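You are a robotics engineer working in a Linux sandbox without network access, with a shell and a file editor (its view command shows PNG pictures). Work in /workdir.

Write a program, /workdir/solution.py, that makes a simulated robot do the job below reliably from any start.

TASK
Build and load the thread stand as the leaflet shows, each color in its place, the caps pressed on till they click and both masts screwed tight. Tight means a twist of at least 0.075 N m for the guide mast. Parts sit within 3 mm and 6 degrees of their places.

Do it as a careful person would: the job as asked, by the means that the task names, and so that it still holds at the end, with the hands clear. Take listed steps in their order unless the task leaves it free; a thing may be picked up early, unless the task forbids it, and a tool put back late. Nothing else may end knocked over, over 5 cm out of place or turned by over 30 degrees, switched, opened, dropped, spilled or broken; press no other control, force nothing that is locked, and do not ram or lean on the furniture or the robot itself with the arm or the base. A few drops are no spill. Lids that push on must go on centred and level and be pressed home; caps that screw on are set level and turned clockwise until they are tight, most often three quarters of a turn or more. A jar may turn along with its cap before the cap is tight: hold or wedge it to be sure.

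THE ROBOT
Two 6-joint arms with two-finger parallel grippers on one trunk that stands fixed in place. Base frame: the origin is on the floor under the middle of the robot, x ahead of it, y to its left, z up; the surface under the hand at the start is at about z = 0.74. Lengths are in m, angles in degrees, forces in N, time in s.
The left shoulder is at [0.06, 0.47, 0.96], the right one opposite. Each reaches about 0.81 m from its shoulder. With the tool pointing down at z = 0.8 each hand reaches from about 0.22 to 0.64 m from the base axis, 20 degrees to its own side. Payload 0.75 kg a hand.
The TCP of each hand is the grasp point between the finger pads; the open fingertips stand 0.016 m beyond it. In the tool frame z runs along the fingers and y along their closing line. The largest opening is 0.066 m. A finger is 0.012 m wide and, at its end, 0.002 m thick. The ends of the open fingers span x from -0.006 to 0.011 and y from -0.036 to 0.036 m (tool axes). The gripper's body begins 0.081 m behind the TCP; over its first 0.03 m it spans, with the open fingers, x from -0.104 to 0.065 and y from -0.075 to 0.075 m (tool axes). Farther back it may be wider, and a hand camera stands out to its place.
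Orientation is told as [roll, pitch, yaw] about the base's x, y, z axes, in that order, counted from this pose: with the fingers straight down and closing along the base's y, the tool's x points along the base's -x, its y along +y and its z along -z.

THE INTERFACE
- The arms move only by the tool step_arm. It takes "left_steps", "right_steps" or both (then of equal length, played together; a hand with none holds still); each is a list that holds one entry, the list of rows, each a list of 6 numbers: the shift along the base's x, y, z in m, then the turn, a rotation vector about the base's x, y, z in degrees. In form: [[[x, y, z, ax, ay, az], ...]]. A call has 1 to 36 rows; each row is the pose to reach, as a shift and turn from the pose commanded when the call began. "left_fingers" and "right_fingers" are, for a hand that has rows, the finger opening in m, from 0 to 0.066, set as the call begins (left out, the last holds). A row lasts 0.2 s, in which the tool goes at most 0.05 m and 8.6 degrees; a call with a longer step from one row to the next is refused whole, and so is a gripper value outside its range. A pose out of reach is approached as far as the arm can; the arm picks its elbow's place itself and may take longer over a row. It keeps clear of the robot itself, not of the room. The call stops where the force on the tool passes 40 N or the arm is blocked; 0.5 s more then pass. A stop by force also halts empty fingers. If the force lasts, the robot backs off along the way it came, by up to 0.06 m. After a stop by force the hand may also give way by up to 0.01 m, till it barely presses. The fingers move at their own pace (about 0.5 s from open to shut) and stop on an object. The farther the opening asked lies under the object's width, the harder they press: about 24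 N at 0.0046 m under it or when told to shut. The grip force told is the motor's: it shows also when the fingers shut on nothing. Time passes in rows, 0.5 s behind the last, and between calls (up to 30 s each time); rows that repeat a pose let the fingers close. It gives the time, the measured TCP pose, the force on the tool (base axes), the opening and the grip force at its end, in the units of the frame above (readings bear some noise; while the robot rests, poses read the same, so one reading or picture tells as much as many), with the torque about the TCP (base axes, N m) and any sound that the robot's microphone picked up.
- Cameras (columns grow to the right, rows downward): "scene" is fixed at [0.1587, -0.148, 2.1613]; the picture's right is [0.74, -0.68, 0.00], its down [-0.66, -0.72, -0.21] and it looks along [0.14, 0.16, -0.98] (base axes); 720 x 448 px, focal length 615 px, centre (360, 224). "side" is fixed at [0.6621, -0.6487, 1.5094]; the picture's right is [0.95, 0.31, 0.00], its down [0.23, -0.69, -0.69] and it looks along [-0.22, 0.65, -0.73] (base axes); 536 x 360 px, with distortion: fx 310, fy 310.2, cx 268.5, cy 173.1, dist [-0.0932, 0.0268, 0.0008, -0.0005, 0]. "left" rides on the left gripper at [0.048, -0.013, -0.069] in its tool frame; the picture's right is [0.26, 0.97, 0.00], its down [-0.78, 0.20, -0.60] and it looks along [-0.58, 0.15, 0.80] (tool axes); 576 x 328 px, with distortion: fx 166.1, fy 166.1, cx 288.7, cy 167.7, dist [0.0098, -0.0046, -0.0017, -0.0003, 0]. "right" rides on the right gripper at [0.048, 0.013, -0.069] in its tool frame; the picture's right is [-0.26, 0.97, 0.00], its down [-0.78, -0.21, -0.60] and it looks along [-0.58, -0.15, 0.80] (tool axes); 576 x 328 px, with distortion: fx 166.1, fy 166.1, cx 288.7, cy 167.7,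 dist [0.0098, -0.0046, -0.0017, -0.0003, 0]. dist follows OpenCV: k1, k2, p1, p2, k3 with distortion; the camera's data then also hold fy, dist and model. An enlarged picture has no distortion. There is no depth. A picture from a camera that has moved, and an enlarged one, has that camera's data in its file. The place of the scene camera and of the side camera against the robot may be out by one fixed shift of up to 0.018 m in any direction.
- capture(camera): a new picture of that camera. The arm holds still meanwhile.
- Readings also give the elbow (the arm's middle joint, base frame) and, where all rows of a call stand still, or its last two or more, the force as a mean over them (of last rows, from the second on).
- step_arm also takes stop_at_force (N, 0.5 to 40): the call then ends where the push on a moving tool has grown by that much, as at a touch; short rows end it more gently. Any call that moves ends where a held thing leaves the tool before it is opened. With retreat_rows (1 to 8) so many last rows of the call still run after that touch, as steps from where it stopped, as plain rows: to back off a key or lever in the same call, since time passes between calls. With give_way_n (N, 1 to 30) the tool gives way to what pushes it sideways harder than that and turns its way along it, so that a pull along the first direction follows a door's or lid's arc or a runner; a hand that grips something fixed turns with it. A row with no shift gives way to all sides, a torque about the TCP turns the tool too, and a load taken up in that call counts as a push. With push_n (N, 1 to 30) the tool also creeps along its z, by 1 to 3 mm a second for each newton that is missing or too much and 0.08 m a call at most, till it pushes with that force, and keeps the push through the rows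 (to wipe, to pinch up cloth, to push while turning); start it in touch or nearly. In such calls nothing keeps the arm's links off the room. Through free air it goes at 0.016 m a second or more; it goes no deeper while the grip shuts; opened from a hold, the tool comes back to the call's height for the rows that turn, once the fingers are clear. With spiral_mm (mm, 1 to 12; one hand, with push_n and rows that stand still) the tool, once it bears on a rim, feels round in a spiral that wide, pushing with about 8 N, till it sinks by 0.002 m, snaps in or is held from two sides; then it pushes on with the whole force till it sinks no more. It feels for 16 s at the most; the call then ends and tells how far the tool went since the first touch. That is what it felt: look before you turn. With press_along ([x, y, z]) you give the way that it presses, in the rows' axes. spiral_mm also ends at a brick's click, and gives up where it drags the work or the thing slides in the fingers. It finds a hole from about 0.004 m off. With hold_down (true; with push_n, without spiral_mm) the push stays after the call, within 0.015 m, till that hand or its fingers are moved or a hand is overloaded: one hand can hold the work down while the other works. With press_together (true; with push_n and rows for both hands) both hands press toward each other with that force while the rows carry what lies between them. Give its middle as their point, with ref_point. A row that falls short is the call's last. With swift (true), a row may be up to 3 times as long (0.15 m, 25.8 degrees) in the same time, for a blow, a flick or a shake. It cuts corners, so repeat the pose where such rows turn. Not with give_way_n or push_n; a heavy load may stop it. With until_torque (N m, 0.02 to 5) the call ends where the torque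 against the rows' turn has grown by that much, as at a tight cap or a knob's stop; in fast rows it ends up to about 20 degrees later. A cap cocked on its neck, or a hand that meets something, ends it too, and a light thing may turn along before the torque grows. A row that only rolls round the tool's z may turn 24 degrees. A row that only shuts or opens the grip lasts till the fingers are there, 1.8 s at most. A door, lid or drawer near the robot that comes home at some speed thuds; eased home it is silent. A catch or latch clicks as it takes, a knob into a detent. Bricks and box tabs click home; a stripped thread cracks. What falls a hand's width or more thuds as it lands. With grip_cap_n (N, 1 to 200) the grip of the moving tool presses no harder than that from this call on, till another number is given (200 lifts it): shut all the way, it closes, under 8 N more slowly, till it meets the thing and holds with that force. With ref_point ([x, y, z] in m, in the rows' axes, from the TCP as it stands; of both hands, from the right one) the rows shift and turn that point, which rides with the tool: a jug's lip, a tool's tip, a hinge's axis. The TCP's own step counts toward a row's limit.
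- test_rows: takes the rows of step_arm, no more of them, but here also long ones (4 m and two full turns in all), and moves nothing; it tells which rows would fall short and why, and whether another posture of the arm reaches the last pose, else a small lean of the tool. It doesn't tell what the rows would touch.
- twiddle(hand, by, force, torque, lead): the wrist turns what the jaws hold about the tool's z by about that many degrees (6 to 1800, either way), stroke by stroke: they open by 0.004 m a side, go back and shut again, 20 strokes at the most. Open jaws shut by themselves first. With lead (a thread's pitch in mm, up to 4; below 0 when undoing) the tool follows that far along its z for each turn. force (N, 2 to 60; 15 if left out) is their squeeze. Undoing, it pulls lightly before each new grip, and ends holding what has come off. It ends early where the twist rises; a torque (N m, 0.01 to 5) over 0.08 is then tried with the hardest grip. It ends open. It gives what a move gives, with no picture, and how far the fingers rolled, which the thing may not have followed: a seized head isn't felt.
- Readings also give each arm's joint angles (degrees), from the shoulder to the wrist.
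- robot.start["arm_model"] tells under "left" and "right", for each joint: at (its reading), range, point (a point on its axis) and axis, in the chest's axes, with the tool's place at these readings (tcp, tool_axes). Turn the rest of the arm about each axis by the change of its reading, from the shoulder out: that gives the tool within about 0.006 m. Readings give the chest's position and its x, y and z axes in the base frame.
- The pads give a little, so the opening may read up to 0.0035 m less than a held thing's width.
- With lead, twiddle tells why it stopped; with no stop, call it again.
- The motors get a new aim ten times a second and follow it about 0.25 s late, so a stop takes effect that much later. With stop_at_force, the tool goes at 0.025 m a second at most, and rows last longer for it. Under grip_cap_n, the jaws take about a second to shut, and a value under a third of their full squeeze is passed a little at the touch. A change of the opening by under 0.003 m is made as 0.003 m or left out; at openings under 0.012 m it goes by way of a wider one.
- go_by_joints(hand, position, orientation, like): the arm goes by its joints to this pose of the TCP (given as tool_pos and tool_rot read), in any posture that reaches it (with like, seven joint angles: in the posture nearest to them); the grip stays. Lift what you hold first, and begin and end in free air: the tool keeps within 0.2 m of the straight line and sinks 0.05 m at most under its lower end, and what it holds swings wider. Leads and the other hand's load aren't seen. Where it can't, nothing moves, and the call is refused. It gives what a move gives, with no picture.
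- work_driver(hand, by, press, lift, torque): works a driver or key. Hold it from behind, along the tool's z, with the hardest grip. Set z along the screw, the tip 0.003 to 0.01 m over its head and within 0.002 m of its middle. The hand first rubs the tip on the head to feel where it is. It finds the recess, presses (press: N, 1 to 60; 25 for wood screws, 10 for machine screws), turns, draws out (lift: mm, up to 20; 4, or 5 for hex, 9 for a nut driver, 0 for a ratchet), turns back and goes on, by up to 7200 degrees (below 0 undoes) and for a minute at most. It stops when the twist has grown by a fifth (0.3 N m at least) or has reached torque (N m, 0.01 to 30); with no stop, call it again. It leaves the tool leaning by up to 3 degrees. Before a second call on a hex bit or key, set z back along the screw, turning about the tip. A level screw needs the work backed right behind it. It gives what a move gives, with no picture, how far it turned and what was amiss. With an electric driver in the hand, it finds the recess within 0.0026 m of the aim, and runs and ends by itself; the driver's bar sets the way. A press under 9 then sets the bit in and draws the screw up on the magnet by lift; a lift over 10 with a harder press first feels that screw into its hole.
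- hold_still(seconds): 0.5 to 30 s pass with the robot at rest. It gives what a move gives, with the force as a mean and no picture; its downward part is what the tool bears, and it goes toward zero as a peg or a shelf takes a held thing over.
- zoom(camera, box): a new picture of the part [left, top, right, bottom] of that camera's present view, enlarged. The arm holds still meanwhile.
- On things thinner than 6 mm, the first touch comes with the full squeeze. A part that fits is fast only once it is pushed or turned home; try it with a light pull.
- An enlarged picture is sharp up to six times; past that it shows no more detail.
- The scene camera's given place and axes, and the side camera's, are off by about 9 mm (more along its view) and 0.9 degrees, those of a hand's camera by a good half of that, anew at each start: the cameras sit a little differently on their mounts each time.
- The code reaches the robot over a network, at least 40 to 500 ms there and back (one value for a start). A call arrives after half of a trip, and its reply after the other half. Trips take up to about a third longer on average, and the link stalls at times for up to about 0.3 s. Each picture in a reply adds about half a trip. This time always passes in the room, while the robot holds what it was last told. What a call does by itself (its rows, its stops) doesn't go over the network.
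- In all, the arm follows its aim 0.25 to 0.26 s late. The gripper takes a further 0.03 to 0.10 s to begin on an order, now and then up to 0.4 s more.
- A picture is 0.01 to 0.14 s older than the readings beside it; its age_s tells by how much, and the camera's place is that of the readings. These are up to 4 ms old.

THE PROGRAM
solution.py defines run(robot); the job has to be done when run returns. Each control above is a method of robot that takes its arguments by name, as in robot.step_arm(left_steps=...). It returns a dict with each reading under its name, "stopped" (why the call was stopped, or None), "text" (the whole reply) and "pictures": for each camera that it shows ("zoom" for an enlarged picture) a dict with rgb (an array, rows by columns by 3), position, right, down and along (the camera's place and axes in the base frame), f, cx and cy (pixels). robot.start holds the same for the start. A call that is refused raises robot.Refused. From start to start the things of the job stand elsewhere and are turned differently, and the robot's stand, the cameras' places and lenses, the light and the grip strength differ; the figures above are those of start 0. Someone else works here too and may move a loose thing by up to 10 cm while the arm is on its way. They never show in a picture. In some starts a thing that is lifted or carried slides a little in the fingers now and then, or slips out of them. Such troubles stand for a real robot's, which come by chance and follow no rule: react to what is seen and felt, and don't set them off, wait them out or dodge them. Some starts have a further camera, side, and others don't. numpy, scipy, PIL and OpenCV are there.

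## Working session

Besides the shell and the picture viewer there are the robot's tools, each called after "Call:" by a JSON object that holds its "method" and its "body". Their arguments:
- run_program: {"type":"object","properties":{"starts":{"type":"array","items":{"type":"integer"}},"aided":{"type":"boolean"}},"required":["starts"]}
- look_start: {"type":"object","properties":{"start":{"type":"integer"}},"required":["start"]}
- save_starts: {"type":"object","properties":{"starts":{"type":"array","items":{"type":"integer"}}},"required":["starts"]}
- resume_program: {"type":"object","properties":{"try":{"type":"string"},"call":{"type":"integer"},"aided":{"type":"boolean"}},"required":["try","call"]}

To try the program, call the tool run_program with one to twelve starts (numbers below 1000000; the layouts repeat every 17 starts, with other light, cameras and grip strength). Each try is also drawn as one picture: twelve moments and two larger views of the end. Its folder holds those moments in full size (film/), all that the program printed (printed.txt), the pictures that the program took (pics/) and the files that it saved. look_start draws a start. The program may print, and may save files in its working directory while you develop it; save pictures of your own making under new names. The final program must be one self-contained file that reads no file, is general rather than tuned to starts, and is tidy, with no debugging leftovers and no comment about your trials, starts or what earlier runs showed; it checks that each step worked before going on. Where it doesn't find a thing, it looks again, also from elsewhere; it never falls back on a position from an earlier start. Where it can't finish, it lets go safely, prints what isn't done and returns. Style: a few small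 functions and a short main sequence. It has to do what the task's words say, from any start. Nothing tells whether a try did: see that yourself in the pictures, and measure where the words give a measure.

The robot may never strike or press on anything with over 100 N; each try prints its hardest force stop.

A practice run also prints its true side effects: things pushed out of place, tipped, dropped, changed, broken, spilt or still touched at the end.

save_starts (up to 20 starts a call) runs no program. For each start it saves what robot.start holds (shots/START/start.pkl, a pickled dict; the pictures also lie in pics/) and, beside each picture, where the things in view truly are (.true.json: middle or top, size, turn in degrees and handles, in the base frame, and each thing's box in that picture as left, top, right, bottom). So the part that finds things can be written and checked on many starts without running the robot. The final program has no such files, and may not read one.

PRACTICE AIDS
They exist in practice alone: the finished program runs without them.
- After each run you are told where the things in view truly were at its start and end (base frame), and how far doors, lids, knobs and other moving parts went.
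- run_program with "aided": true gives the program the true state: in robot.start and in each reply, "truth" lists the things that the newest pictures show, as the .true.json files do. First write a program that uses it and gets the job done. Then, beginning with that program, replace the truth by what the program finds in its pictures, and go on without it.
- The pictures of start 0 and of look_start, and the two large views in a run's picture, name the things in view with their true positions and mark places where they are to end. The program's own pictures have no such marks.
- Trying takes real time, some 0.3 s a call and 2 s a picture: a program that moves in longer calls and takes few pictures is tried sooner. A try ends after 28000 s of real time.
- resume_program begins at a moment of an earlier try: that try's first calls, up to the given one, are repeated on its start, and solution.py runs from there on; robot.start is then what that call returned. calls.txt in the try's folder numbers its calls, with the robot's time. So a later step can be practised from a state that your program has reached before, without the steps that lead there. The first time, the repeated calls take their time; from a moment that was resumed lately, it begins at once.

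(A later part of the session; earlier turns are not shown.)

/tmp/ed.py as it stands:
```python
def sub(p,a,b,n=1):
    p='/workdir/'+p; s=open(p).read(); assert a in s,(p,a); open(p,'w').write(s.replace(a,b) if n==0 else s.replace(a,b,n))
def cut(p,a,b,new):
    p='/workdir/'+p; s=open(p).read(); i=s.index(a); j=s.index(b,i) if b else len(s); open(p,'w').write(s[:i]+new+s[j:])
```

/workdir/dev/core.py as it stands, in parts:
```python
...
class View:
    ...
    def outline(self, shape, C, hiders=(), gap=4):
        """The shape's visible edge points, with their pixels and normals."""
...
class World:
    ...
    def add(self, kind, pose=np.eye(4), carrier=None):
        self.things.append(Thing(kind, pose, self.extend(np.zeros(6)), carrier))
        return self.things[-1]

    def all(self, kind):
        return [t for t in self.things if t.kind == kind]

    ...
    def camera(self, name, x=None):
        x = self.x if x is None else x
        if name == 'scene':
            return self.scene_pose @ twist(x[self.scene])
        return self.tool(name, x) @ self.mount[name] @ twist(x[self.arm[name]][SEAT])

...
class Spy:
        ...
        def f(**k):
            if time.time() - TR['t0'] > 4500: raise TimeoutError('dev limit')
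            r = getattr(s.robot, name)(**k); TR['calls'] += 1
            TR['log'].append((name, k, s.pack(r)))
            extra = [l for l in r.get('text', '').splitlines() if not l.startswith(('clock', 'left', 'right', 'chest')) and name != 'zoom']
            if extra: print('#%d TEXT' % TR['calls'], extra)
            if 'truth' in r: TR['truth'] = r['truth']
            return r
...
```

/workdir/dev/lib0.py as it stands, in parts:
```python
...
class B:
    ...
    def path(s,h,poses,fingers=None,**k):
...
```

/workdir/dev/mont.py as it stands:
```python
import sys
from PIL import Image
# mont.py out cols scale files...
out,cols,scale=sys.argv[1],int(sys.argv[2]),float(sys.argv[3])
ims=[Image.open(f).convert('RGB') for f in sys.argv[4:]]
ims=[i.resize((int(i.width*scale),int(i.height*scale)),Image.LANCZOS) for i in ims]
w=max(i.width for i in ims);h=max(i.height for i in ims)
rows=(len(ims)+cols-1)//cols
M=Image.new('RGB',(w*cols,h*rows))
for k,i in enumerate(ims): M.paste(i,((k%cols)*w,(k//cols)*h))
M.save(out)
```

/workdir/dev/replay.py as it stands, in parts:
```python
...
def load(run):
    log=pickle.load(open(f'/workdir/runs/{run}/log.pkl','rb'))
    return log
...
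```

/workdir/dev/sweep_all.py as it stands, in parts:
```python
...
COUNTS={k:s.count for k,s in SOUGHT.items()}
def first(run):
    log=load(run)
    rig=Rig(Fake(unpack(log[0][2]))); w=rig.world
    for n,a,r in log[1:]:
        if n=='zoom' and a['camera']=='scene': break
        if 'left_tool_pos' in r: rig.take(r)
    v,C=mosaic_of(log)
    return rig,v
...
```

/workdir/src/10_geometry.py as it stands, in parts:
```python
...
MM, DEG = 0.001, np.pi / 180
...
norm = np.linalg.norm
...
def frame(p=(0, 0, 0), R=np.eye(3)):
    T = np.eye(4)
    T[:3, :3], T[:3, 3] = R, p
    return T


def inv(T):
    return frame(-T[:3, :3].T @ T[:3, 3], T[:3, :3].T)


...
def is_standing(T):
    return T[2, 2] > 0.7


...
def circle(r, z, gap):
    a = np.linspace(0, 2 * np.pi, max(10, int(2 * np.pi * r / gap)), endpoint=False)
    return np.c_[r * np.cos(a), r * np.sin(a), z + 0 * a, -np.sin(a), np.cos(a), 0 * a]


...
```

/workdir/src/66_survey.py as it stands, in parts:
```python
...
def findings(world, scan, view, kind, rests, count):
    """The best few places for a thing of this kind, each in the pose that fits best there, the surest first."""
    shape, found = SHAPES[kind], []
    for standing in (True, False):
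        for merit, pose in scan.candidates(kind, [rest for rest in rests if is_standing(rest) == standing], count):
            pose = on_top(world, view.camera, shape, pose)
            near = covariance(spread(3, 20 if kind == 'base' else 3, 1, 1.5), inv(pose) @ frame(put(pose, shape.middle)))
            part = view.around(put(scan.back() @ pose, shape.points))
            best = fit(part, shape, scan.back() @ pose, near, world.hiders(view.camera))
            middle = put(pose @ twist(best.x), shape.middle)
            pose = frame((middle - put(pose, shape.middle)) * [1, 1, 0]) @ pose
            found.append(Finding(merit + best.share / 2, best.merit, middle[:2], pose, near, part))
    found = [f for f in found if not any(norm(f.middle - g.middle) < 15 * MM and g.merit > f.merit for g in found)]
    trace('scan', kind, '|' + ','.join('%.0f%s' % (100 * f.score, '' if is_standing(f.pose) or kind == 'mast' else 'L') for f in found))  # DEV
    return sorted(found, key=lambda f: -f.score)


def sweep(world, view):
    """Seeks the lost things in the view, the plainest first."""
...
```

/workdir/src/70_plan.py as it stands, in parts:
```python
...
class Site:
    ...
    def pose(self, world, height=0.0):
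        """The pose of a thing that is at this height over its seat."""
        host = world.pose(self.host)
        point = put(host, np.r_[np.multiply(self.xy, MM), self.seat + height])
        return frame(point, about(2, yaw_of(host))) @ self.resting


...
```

```bash
cd /workdir && cat src/50_world* && cat dev/build.py dev/trace.py dev/sweep_all.py
```

```text
# ---------------------------------------------------------------- the estimate of arms, cameras and things

def spread(flat, height, tilt, yaw=0.01):
    """Standard deviations of a pose, from mm and degrees."""
    return np.r_[np.array([flat, flat, height]) * MM, np.array([tilt, tilt, yaw]) * DEG]


def covariance(deviations, axes):
    """That of a pose whose deviations are told in the frame axes."""
    R = axes[:3, :3]
    A = np.block([[R, np.cross(axes[:3, 3], R.T).T], [0 * R, R]]) * deviations
    return A @ A.T


class Thing:
    """Its pose is kept in the frame of its carrier: a hand's name, another thing, or None for the room."""

    def __init__(self, kind, pose, at, carrier):
        self.kind, self.shape, self.pose, self.at, self.carrier = kind, SHAPES[kind], pose, at, carrier
        self.colour, self.done = None, False
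        self.home, self.fitting = None, 0   # the pose and carrier that it was taken from, and its hold's cost at the goal
        self.failures = []                  # tool poses at which something went wrong with it

    def __str__(self):
        return f'{self.colour} {self.kind}' if self.colour else self.kind


class World:
    """An extended Kalman filter."""

    def __init__(self, scene_pose):
        self.x, self.P = np.zeros(0), np.zeros((0, 0))
        self.arm = {hand: self.extend(ARM_SPREAD) for hand in SIDE}
        self.scene, self.scene_pose = self.extend(spread(12, 16, 0.9, 0.9)), scene_pose
        self.q, self.width, self.mount, self.things, self.table = {}, {}, {}, [], None

    def extend(self, deviations):
        at = np.arange(len(deviations)) + len(self.x)
        self.x, self.P = np.pad(self.x, (0, len(at))), np.pad(self.P, (0, len(at)))
        self.P[at, at] = deviations ** 2
        return at

    def add(self, kind, pose=np.eye(4), carrier=None):
        self.things.append(Thing(kind, pose, self.extend(np.zeros(6)), carrier))
        return self.things[-1]

    def all(self, kind):
        return [t for t in self.things if t.kind == kind]

    def table_points(self):
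        return put(self.camera('scene'), self.table)

    def tool(self, hand, x=None):
        return forward(hand, self.q[hand], (self.x if x is None else x)[self.arm[hand]])

    def camera(self, name, x=None):
        x = self.x if x is None else x
        if name == 'scene':
            return self.scene_pose @ twist(x[self.scene])
        return self.tool(name, x) @ self.mount[name] @ twist(x[self.arm[name]][SEAT])

    def own(self, thing, x=None):
        return thing.pose @ twist((self.x if x is None else x)[thing.at])

    def pose(self, item, x=None):
        if isinstance(item, Thing):
            return self.pose(item.carrier, x) @ self.own(item, x)
        return self.tool(item, x) if item else np.eye(4)

    def columns(self, *items):
        """The entries of the state that these things and cameras depend on."""
        return set().union(*[{*i.at, *self.columns(i.carrier)} if isinstance(i, Thing) else self.arm.get(i, self.scene)
                             for i in items if i])

    def joints(self, hand, T, near=np.zeros(6)):
        return backward(hand, T, self.x[self.arm[hand]], near)

    def moved(self, hand, q):
        """Takes new joint readings; the passing joint errors fade as the arm moves."""
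        keep = np.exp(-abs(q - self.q.get(hand, q)).max() / (25 * DEG))
        at = self.arm[hand][DRIFT]
        self.x[at] *= keep
        self.P[at] *= keep
        self.P[:, at] *= keep
        self.P[at, at] += (1 - keep ** 2) * DRIFT_SPREAD ** 2
        self.q[hand] = q

    def doubt(self, thing, deviations, point=None, axes=np.eye(4)):
        """A covariance of the thing's pose, told along the axes and about a point: its origin, if none is given."""
        pose = self.pose(thing)
        return covariance(deviations, inv(pose) @ frame(pose[:3, 3] if point is None else point, axes[:3, :3]))

    def loosen(self, thing, doubt):
        self.P[np.ix_(thing.at, thing.at)] += doubt

    def reset(self, thing, pose, carrier=None):
        """Forgets where the thing was and takes this pose for certain."""
        thing.pose, thing.carrier = pose, carrier
        self.x[thing.at] = self.P[thing.at] = self.P[:, thing.at] = 0

    def lose(self, thing):
        """Sinks a thing whose place isn't known under the floor, where it is in nobody's way."""
        self.reset(thing, raised(self.pose(thing), -9))

    def is_lost(self, thing):
        return self.pose(thing)[2, 3] < 0

    def lost(self):
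        return [t for t in self.things if not t.carrier and self.is_lost(t)]

    def hand_over(self, thing, carrier, move=np.eye(4)):
        """Gives the thing to a carrier, where it is or after a move in its own frame."""
        pose_of = lambda x: inv(self.pose(carrier, x)) @ self.pose(thing, x) @ move
        pose, F = pose_of(self.x), np.eye(len(self.x))
        F[thing.at] = jacobian(lambda x: untwist(inv(pose) @ pose_of(x)), self.x, self.columns(thing, carrier))[1]
        self.P = F @ self.P @ F.T
        thing.pose, thing.carrier, self.x[thing.at] = pose, carrier, 0

    def update(self, measure, columns, H, h):
        """Takes a measurement of measure(x) in information form: matrix H and vector h."""
        x = self.x
        for _ in range(2):
            value, G = jacobian(measure, x, columns)
            K = self.P @ G.T @ np.linalg.inv(np.eye(len(H)) + H @ G @ self.P @ G.T)
            x = self.x + K @ (h - H @ (value + G @ (self.x - x)))
        P = self.P - K @ H @ G @ self.P
        self.x, self.P = x, (P + P.T) / 2

    def insist(self, measure, items, deviations):
        """Takes the knowledge that measure(x) is about zero."""
        self.update(measure, self.columns(*items), np.diag(np.asarray(deviations) ** -2.0), np.zeros(len(deviations)))

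    def hand_shape(self, hand):
        return hand_shape(round(self.width[hand], 3))

    def hiders(self, camera, *sought):
        """All that may stand between the camera and what is sought."""
        back = inv(self.camera(camera))
        found = [(t.shape, back @ self.pose(t), 0.5 * MM) for t in self.things if t not in sought]
        for hand in SIDE:
            shape = finger_shape(round(self.width[hand] + 4 * MM, 3)) if hand == camera else self.hand_shape(hand)
            found.append((shape, back @ self.tool(hand), 1.5 * MM))
        return found

    def expect(self, camera, item, shape, move=np.eye(4)):
        """The item's pose in the camera's frame, its deviation as the state changes, and the covariance of that.

        Last comes the covariance that no fit gets under.
        """
        C = inv(self.camera(camera)) @ self.pose(item) @ move
        deviation = lambda x: untwist(inv(self.camera(camera, x) @ C) @ self.pose(item, x) @ move)
        G = jacobian(deviation, self.x, self.columns(camera, item))[1]
        ray = put(inv(C), [0, 0, 0]) - shape.middle
        floor = np.diag(spread(0.08, 0.08, 0.1, 0.1) ** 2)
        floor[:3, :3] += np.outer(ray, ray) * 0.003 ** 2
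        return C, deviation, G @ self.P @ G.T + floor, floor

    def observe(self, view, shape, item, hiders, least, doubt=0, near=None):
        """Fits the shape of a thing or hand in the view and takes the fit in, if at least this share of it fits.

        The search covers the covariance near, or else the estimate's own and a doubt whether the thing has moved.
        """
        C, deviation, S, floor = self.expect(view.camera, item, shape)
        search = S + doubt if near is None else near + floor
        x, H, share, _ = fit(view, shape, C, search, hiders)
        pull, soften = np.linalg.solve(search, x), np.linalg.inv(np.eye(6) + H @ floor)
        H, h = soften @ H, soften @ (H @ x + pull)
        moved = evidence(S + doubt, H, h) - evidence(S, H, h)
        trace('see', view, shape, C, x, hiders, share, np.sqrt(x @ pull), item, moved)  # DEV
        if share < least or x @ pull > 36:
            return False
        if moved > 4:
            self.loosen(item, doubt)
        self.update(deviation, self.columns(view.camera, item), H, h)
        return True

    def see(self, view, thing, least, doubt=0, near=None):
        return self.observe(view, thing.shape, thing, self.hiders(view.camera, thing), least, doubt, near)

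    def rethink(self, view, thing, moves, doubt, margin):
        """Moves the thing by one of the moves, in its own frame, if it then fits better by this margin."""
        hiders, C = self.hiders(view.camera, thing), inv(self.camera(view.camera)) @ self.pose(thing)
        moves = [np.eye(4)] + sorted(moves, key=lambda move: -glance(view, thing.shape, C @ move, hiders))[:5]
        fits = [fit(view, thing.shape, C @ move, self.expect(view.camera, thing, thing.shape, move)[2] + doubt, hiders) for move in moves]
        best = max(range(len(fits)), key=lambda i: fits[i].merit)
        trace('rethink', thing, moves[best], fits[0], fits[best])  # DEV
        if fits[best].share > 0.4 and fits[best].merit > margin * fits[0].merit:
            self.hand_over(thing, thing.carrier, moves[best])
            self.loosen(thing, doubt)

    def is_hidden(self, view, thing):
        C = inv(self.camera(view.camera)) @ self.pose(thing)
        shown, whole = [len(view.outline(thing.shape, C, hiders)[0]) for hiders in (self.hiders(view.camera, thing), ())]
        return shown < max(25, whole / 2)


def evidence(S, H, h):
    """The log of how well the covariance S accounts for a measurement in information form."""
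    return (h @ np.linalg.solve(np.linalg.inv(S) + H, h) - np.linalg.slogdet(np.eye(6) + H @ S)[1]) / 2


@lru_cache(None)
def finger_shape(width):
    return Shape(*fingers(width))


@lru_cache(None)
def hand_shape(width):
    return Shape(*PALM, *fingers(width))

import sys, glob, re
"build.py [test.py | final]: joins src/*.py into solution.py (and dev/core.py for offline use)"
src = ''.join(open(f).read() for f in sorted(glob.glob('/workdir/src/*.py')))
arg = sys.argv[1] if len(sys.argv) > 1 else None
tr = open('/workdir/dev/trace.py').read()
open('/workdir/dev/core.py', 'w').write(src + tr)
if arg == 'final':
    out = ''.join(l for l in src.splitlines(True) if not l.rstrip().endswith('# DEV')).rstrip() + '\n'
elif arg == 'core':
    sys.exit()
else:
    out = src + tr + (open(arg).read() if arg else '') + '\nrun = spied(run)\n'
compile(out, 'solution.py', 'exec')
open('/workdir/solution.py', 'w').write(out)
print(len(out.splitlines()), 'lines')

# ---- dev only
import pickle, time, os, sys, traceback
np.set_printoptions(linewidth=220, suppress=True, precision=2)
TR = dict(n=0, calls=0, t0=time.time(), log=[], verbose=1, pics=0)
def fmt(x): return '[' + ' '.join('%.1f' % v for v in x) + ']'
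def trace(kind, *a):
    if kind == 'see':
        view, shape, C, x, hiders, share, surprise, item, moved = a
        TR['n'] += 1
        name = getattr(item, 'kind', 'finger').replace(' ', '_')
        uv0 = view.outline(shape, C, hiders, 9)[1]; uv = view.outline(shape, C @ twist(x), hiders, 6)[1]
        print('   see %d #%d %s %s n%d sh %.2f sur %.1f d%s r%s%s' % (TR['n'], TR['calls'], view.camera[0], name, len(uv), share, surprise, fmt(x[:3] / MM), fmt(x[3:] / DEG), ' MOVED %.0f' % moved if moved > 4 else ''))
        if TR.get('draw', 1):
            im = view.rgb.copy()
            for u, col in ((uv0, (255, 0, 0)), (uv, (0, 255, 0))):
                for p in u: cv2.circle(im, tuple(int(c) for c in p * 16), 11, col, -1, cv2.LINE_AA, 4)
            cv2.putText(im, '%d %s %s %.2f' % (TR['n'], view.camera, name, share), (4, 16), 0, .55, (0, 255, 255), 1, cv2.LINE_AA)
            cv2.imwrite(TR.get('dir', '') + 'see_%04d.jpg' % TR['n'], im[..., ::-1], [cv2.IMWRITE_JPEG_QUALITY, 88])
    elif kind == 'rethink':
        thing, move, f0, f1 = a; x = untwist(move @ twist(f1.x)); TR['rethink'] = (x, f0, f1)
        if f1.merit > 1.02 * f0.merit: print('   rethink %s d%s r%s sh %.2f -> %.2f merit x%.2f' % (thing, fmt(x[:3] / MM), fmt(x[3:] / DEG), f0.share, f1.share, f1.merit / max(f0.merit, 1e-3)))
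    elif kind == 'drive':
        hand, slack, err, r = a
        if TR['verbose'] > 1 or r['stopped']:
            print('   drive #%d %s t%.0f slack %s err %s F %s w %.1f %s' % (TR['calls'], hand[0], r['clock'], np.round(slack / DEG, 2), np.round(err / DEG, 2), fmt(r[hand + '_ft_force']), r[hand + '_width'] / MM, r['stopped'] or ''))
    elif kind == 'settle':
        if TR['verbose'] > 1: print('   settle', a[0][0], np.round(a[1], 2), np.round(a[2], 2))
    else:
        print('#%d' % TR['calls'], kind, *a)
class Spy:
    "records every call; pictures are kept as png bytes"
    def __init__(s, robot):
        s.robot, s.start, s.Refused = robot, robot.start, robot.Refused
        TR['log'].append(('start', {}, s.pack(robot.start)))
    def pack(s, r):
        r = dict(r)
        r['pictures'] = {k: {**p, 'rgb': cv2.imencode('.jpg', p['rgb'], [cv2.IMWRITE_JPEG_QUALITY, 97, cv2.IMWRITE_JPEG_SAMPLING_FACTOR, cv2.IMWRITE_JPEG_SAMPLING_FACTOR_444])[1]} for k, p in r.get('pictures', {}).items()}
        return r
    def __getattr__(s, name):
        def f(**k):
            if time.time() - TR['t0'] > 4500: raise TimeoutError('dev limit')
            r = getattr(s.robot, name)(**k); TR['calls'] += 1
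            TR['log'].append((name, k, s.pack(r)))
            extra = [l for l in r.get('text', '').splitlines() if not l.startswith(('clock', 'left', 'right', 'chest')) and name != 'zoom']
            if extra: print('#%d TEXT' % TR['calls'], extra)
            if 'truth' in r: TR['truth'] = r['truth']
            return r
        return f
def unpack(r):
    r = dict(r); r['pictures'] = {k: {**p, 'rgb': cv2.imdecode(p['rgb'], 1)} for k, p in r['pictures'].items()}; return r
def spied(main):
    def run(robot):
        out = sys.stdout; sys.stdout = open('trace.txt', 'w', buffering=1)
        try: main(Spy(robot))
        except Exception as e: traceback.print_exc(file=sys.stdout); out.write('EXC %r\n' % e)
        finally:
            sys.stdout = out
            for l in open('trace.txt'):
                if l[0] not in ' #T' or l.startswith('Trying'): print(l[:110].rstrip())
            pickle.dump(TR['log'], open('log.pkl', 'wb')); print('real time %.0f s, cpu %.0f s, calls %d' % (time.time() - TR['t0'], time.process_time(), TR['calls']))
    return run
def checkpoint(rig, name, **extra):
    w = rig.world; ix = lambda c: w.things.index(c) if isinstance(c, Thing) else c
    things = [dict(t.__dict__, shape=None, home=None, carrier=ix(t.carrier)) for t in w.things]
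    pickle.dump(dict(world={**w.__dict__, 'things': things}, slack=rig.slack, lens=rig.lens, reading={k: v for k, v in rig.reading.items() if k != 'pictures'}, extra=extra), open('ck_%s.pkl' % name, 'wb'))
    print('CK', name, 'call', TR['calls'])
def restore(robot, path):
    d = pickle.load(open(path, 'rb')); rig = Rig.__new__(Rig); w = World.__new__(World); w.__dict__.update(d['world'])
    ts = [Thing(t['kind'], None, None, None) for t in w.things]
    for t, s in zip(ts, w.things): t.__dict__.update(s, shape=SHAPES[s['kind']], carrier=ts[s['carrier']] if isinstance(s['carrier'], int) else s['carrier'])
    w.things = ts; rig.sounds = ''; rig.world, rig.robot, rig.slack, rig.lens, rig.reading = w, robot, d['slack'], d['lens'], d['reading']
    return rig, d['extra']
"first sweep on every saved mosaic; keeps the state just before the masts are sought"
import sys, glob, os; sys.path.insert(0,'/workdir/dev')
from replay import *
core.TR['draw']=0
import io, contextlib
COUNTS={k:s.count for k,s in SOUGHT.items()}
def first(run):
    log=load(run)
    rig=Rig(Fake(unpack(log[0][2]))); w=rig.world
    for n,a,r in log[1:]:
        if n=='zoom' and a['camera']=='scene': break
        if 'left_tool_pos' in r: rig.take(r)
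    v,C=mosaic_of(log)
    return rig,v
if __name__=='__main__':
    os.makedirs('/tmp/sw',exist_ok=True)
    for run in sys.argv[1:]:
        rig,v=first(run); w=rig.world
        out=io.StringIO(); t0=time.process_time()
        with contextlib.redirect_stdout(out):
            [w.add(k,frame([.5,0,-9])) for k,c in COUNTS.items() for _ in range(c)]; sweep(w,v); lost=w.lost()
        truth=pickle.load(open(f'/workdir/dev/sw_truth/{run}.pkl','rb')) if os.path.exists(f'/workdir/dev/sw_truth/{run}.pkl') else []
        bad=[]
        for k,p,c in truth:
            m=SHAPES[k].middle; uv=v.pixels(put(c,m))
            ok=[t for t in w.all(k) if t not in lost and norm(v.pixels(put(inv(w.camera('scene'))@w.pose(t),m))-uv)<(6 if k!='leaflet' else 40) and w.pose(t)[:3,2]@p[:3,2]>.98 and (k not in('base','block') or w.pose(t)[:3,0]@p[:3,0]>.98)]
            if not ok: bad.append(k)
        sc={}
        for l in out.getvalue().splitlines():
            if 'scan' in l: k,x=l.split('scan ')[1].split(' |'); sc.setdefault(k,(sorted(map(int,x.split(',')))[::-1]+[0]*4))
        print(run,'lost',[str(t) for t in lost],'bad',bad,'%.0fs'%(time.process_time()-t0),len(w.table),' '.join('%s %d/%d'%(k[:4],x[COUNTS[k]-1],x[COUNTS[k]]) for k,x in sc.items()),flush=True)
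        pickle.dump([(t.kind,w.pose(t),inv(w.camera('scene'))@w.pose(t)) for t in w.things if t not in lost],open(f'/tmp/sw/{run}.pkl','wb'))
        im=v.rgb.copy()
        for t in w.things:
            if t not in lost:
                for p in v.outline(t.shape,inv(w.camera('scene'))@w.pose(t),(),4)[1]: cv2.circle(im,tuple(int(c) for c in p),2,(0,255,0),-1)
        cv2.imwrite(f'/tmp/sw/{run}.jpg',topdown(View('scene',im,v.f,v.centre),w.camera('scene'),px=.002,x=(.9,.2),y=(.7,-.7))[...,::-1])
```

```bash
cd /workdir && cat > /tmp/e1.py <<'E'
exec(open('/tmp/ed.py').read())
sub('src/66_survey.py', """    found = [f for f in found if not any(norm(f.middle - g.middle) < 15 * MM and g.merit > f.merit for g in found)]
""", """    rivals = lambda f: [g for g in found if norm(f.middle - g.middle) < 15 * MM and is_standing(g.pose) != is_standing(f.pose)]
    found = [f for f in found if all(g.merit < f.merit for g in rivals(f))]
""")
E
python /tmp/e1.py && python dev/build.py && sed -i "s/sorted(map(int,x.split(',')))/sorted(int(y.rstrip('L')) for y in x.split(',') if y.strip())/" dev/sweep_all.py && timeout 500 python dev/sweep_all.py 033_start45 033_start48 038_start87 038_start80
```

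```text
1922 lines
033_start45 lost [] bad ['cone'] 17s 438 base 130/83 leaf 122/104 guid 142/111 bloc 125/84 cap 134/104 cone 122/97 seat 133/96 reel 116/75 mast 118/94 bobb 144/144
033_start48 lost [] bad ['mast'] 27s 383 base 113/82 leaf 146/107 guid 133/110 bloc 103/91 cap 130/98 cone 124/98 seat 136/91 reel 130/81 mast 100/93 bobb 142/99
038_start87 lost ['leaflet'] bad [] 28s 393 base 126/82 leaf 84/83 guid 138/107 bloc 115/71 cap 127/97 cone 119/92 seat 130/91 reel 124/73 mast 99/71 bobb 140/96
038_start80 lost [] bad [] 18s 522 base 123/80 leaf 129/106 guid 144/110 bloc 105/66 cap 126/97 cone 116/81 seat 122/88 reel 117/77 mast 116/114 bobb 138/97
```

```bash
cd /workdir && python - <<'E'
import pickle, numpy as np
np.set_printoptions(precision=3, suppress=True)
for f in ('dev/sw_truth/033_start45.pkl','/tmp/sw/033_start45.pkl'):
    for k,p,c in pickle.load(open(f,'rb')):
        if k in('cone','bobbin'): print(f[:8],k,p[:3,3],p[:3,2])
E
python dev/mont.py /tmp/m.jpg 2 1 /tmp/sw/033_start45.jpg /tmp/sw/038_start87.jpg
```

```text
dev/sw_t cone [0.421 0.205 0.74 ] [0. 0. 1.]
dev/sw_t cone [0.4   0.363 0.74 ] [ 0.001 -0.001  1.   ]
dev/sw_t cone [0.493 0.296 0.74 ] [ 0.001 -0.001  1.   ]
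dev/sw_t bobbin [ 0.296 -0.225  0.74 ] [-0. -0.  1.]
/tmp/sw/ cone [0.409 0.356 0.74 ] [-0.    -0.001  1.   ]
/tmp/sw/ cone [0.502 0.289 0.74 ] [-0. -0.  1.]
/tmp/sw/ cone [0.438 0.18  0.74 ] [ 0.002 -0.002  1.   ]
/tmp/sw/ bobbin [ 0.305 -0.233  0.74 ] [-0. -0.  1.]
```

View /tmp/m.jpg

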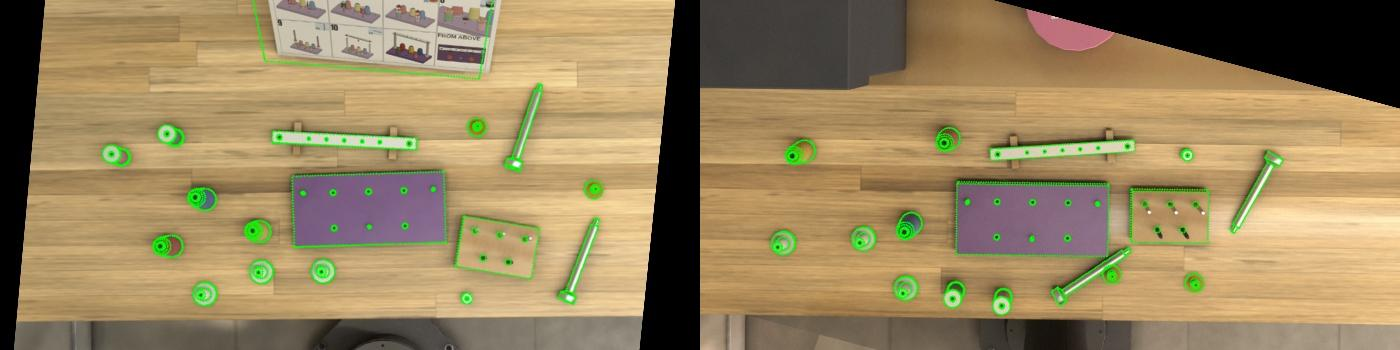

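```bash
cd /workdir && cat > /tmp/y.py <<'E'
import sys; sys.path.insert(0,'/workdir/dev')
from sweep_all import *
rig,v=first('033_start45'); w=rig.world
[w.add(k,frame([.5,0,-9])) for k,c in COUNTS.items() for _ in range(c)]
orig=core.findings
def f2(world,scan,view,kind,rests,count):
    r=orig(world,scan,view,kind,rests,count)
    if kind=='cone':
        for f in r: print('   ',np.round(f.middle,3),'%.2f %.1f'%(f.score,f.merit))
    return r
core.findings=f2
sweep(w,v)
t=min(w.all('cone'),key=lambda t:w.pose(t)[1,3])
C=inv(w.camera('scene'))@w.pose(t); im=v.rgb.copy()
uv=v.outline(t.shape,C,(),4)[1]; c=uv.mean(0).astype(int)
a=cv2.resize(im[c[1]-70:c[1]+70,c[0]-70:c[0]+70],None,fx=4,fy=4,interpolation=cv2.INTER_CUBIC); b=a.copy()
for p in uv: cv2.circle(b,tuple(((p-c+70+.5)*4).astype(int)),1,(0,255,0),-1)
cv2.imwrite('/tmp/m.jpg',np.hstack([a,b])[...,::-1])
E
python /tmp/y.py | grep -v "see \|scan"
```

```text
    [0.4  0.38] 1.33 115.8
    [0.49 0.32] 1.33 116.5
    [0.43 0.2 ] 1.22 82.9
    [0.34 0.2 ] 0.97 28.9
    [0.34 0.08] 0.96 23.9
    [0.31 0.31] 0.95 8.7
    [0.62 0.38] 0.92 1.7
    [0.57 0.47] 0.88 2.9
    [ 0.29 -0.2 ] 0.84 5.6
```

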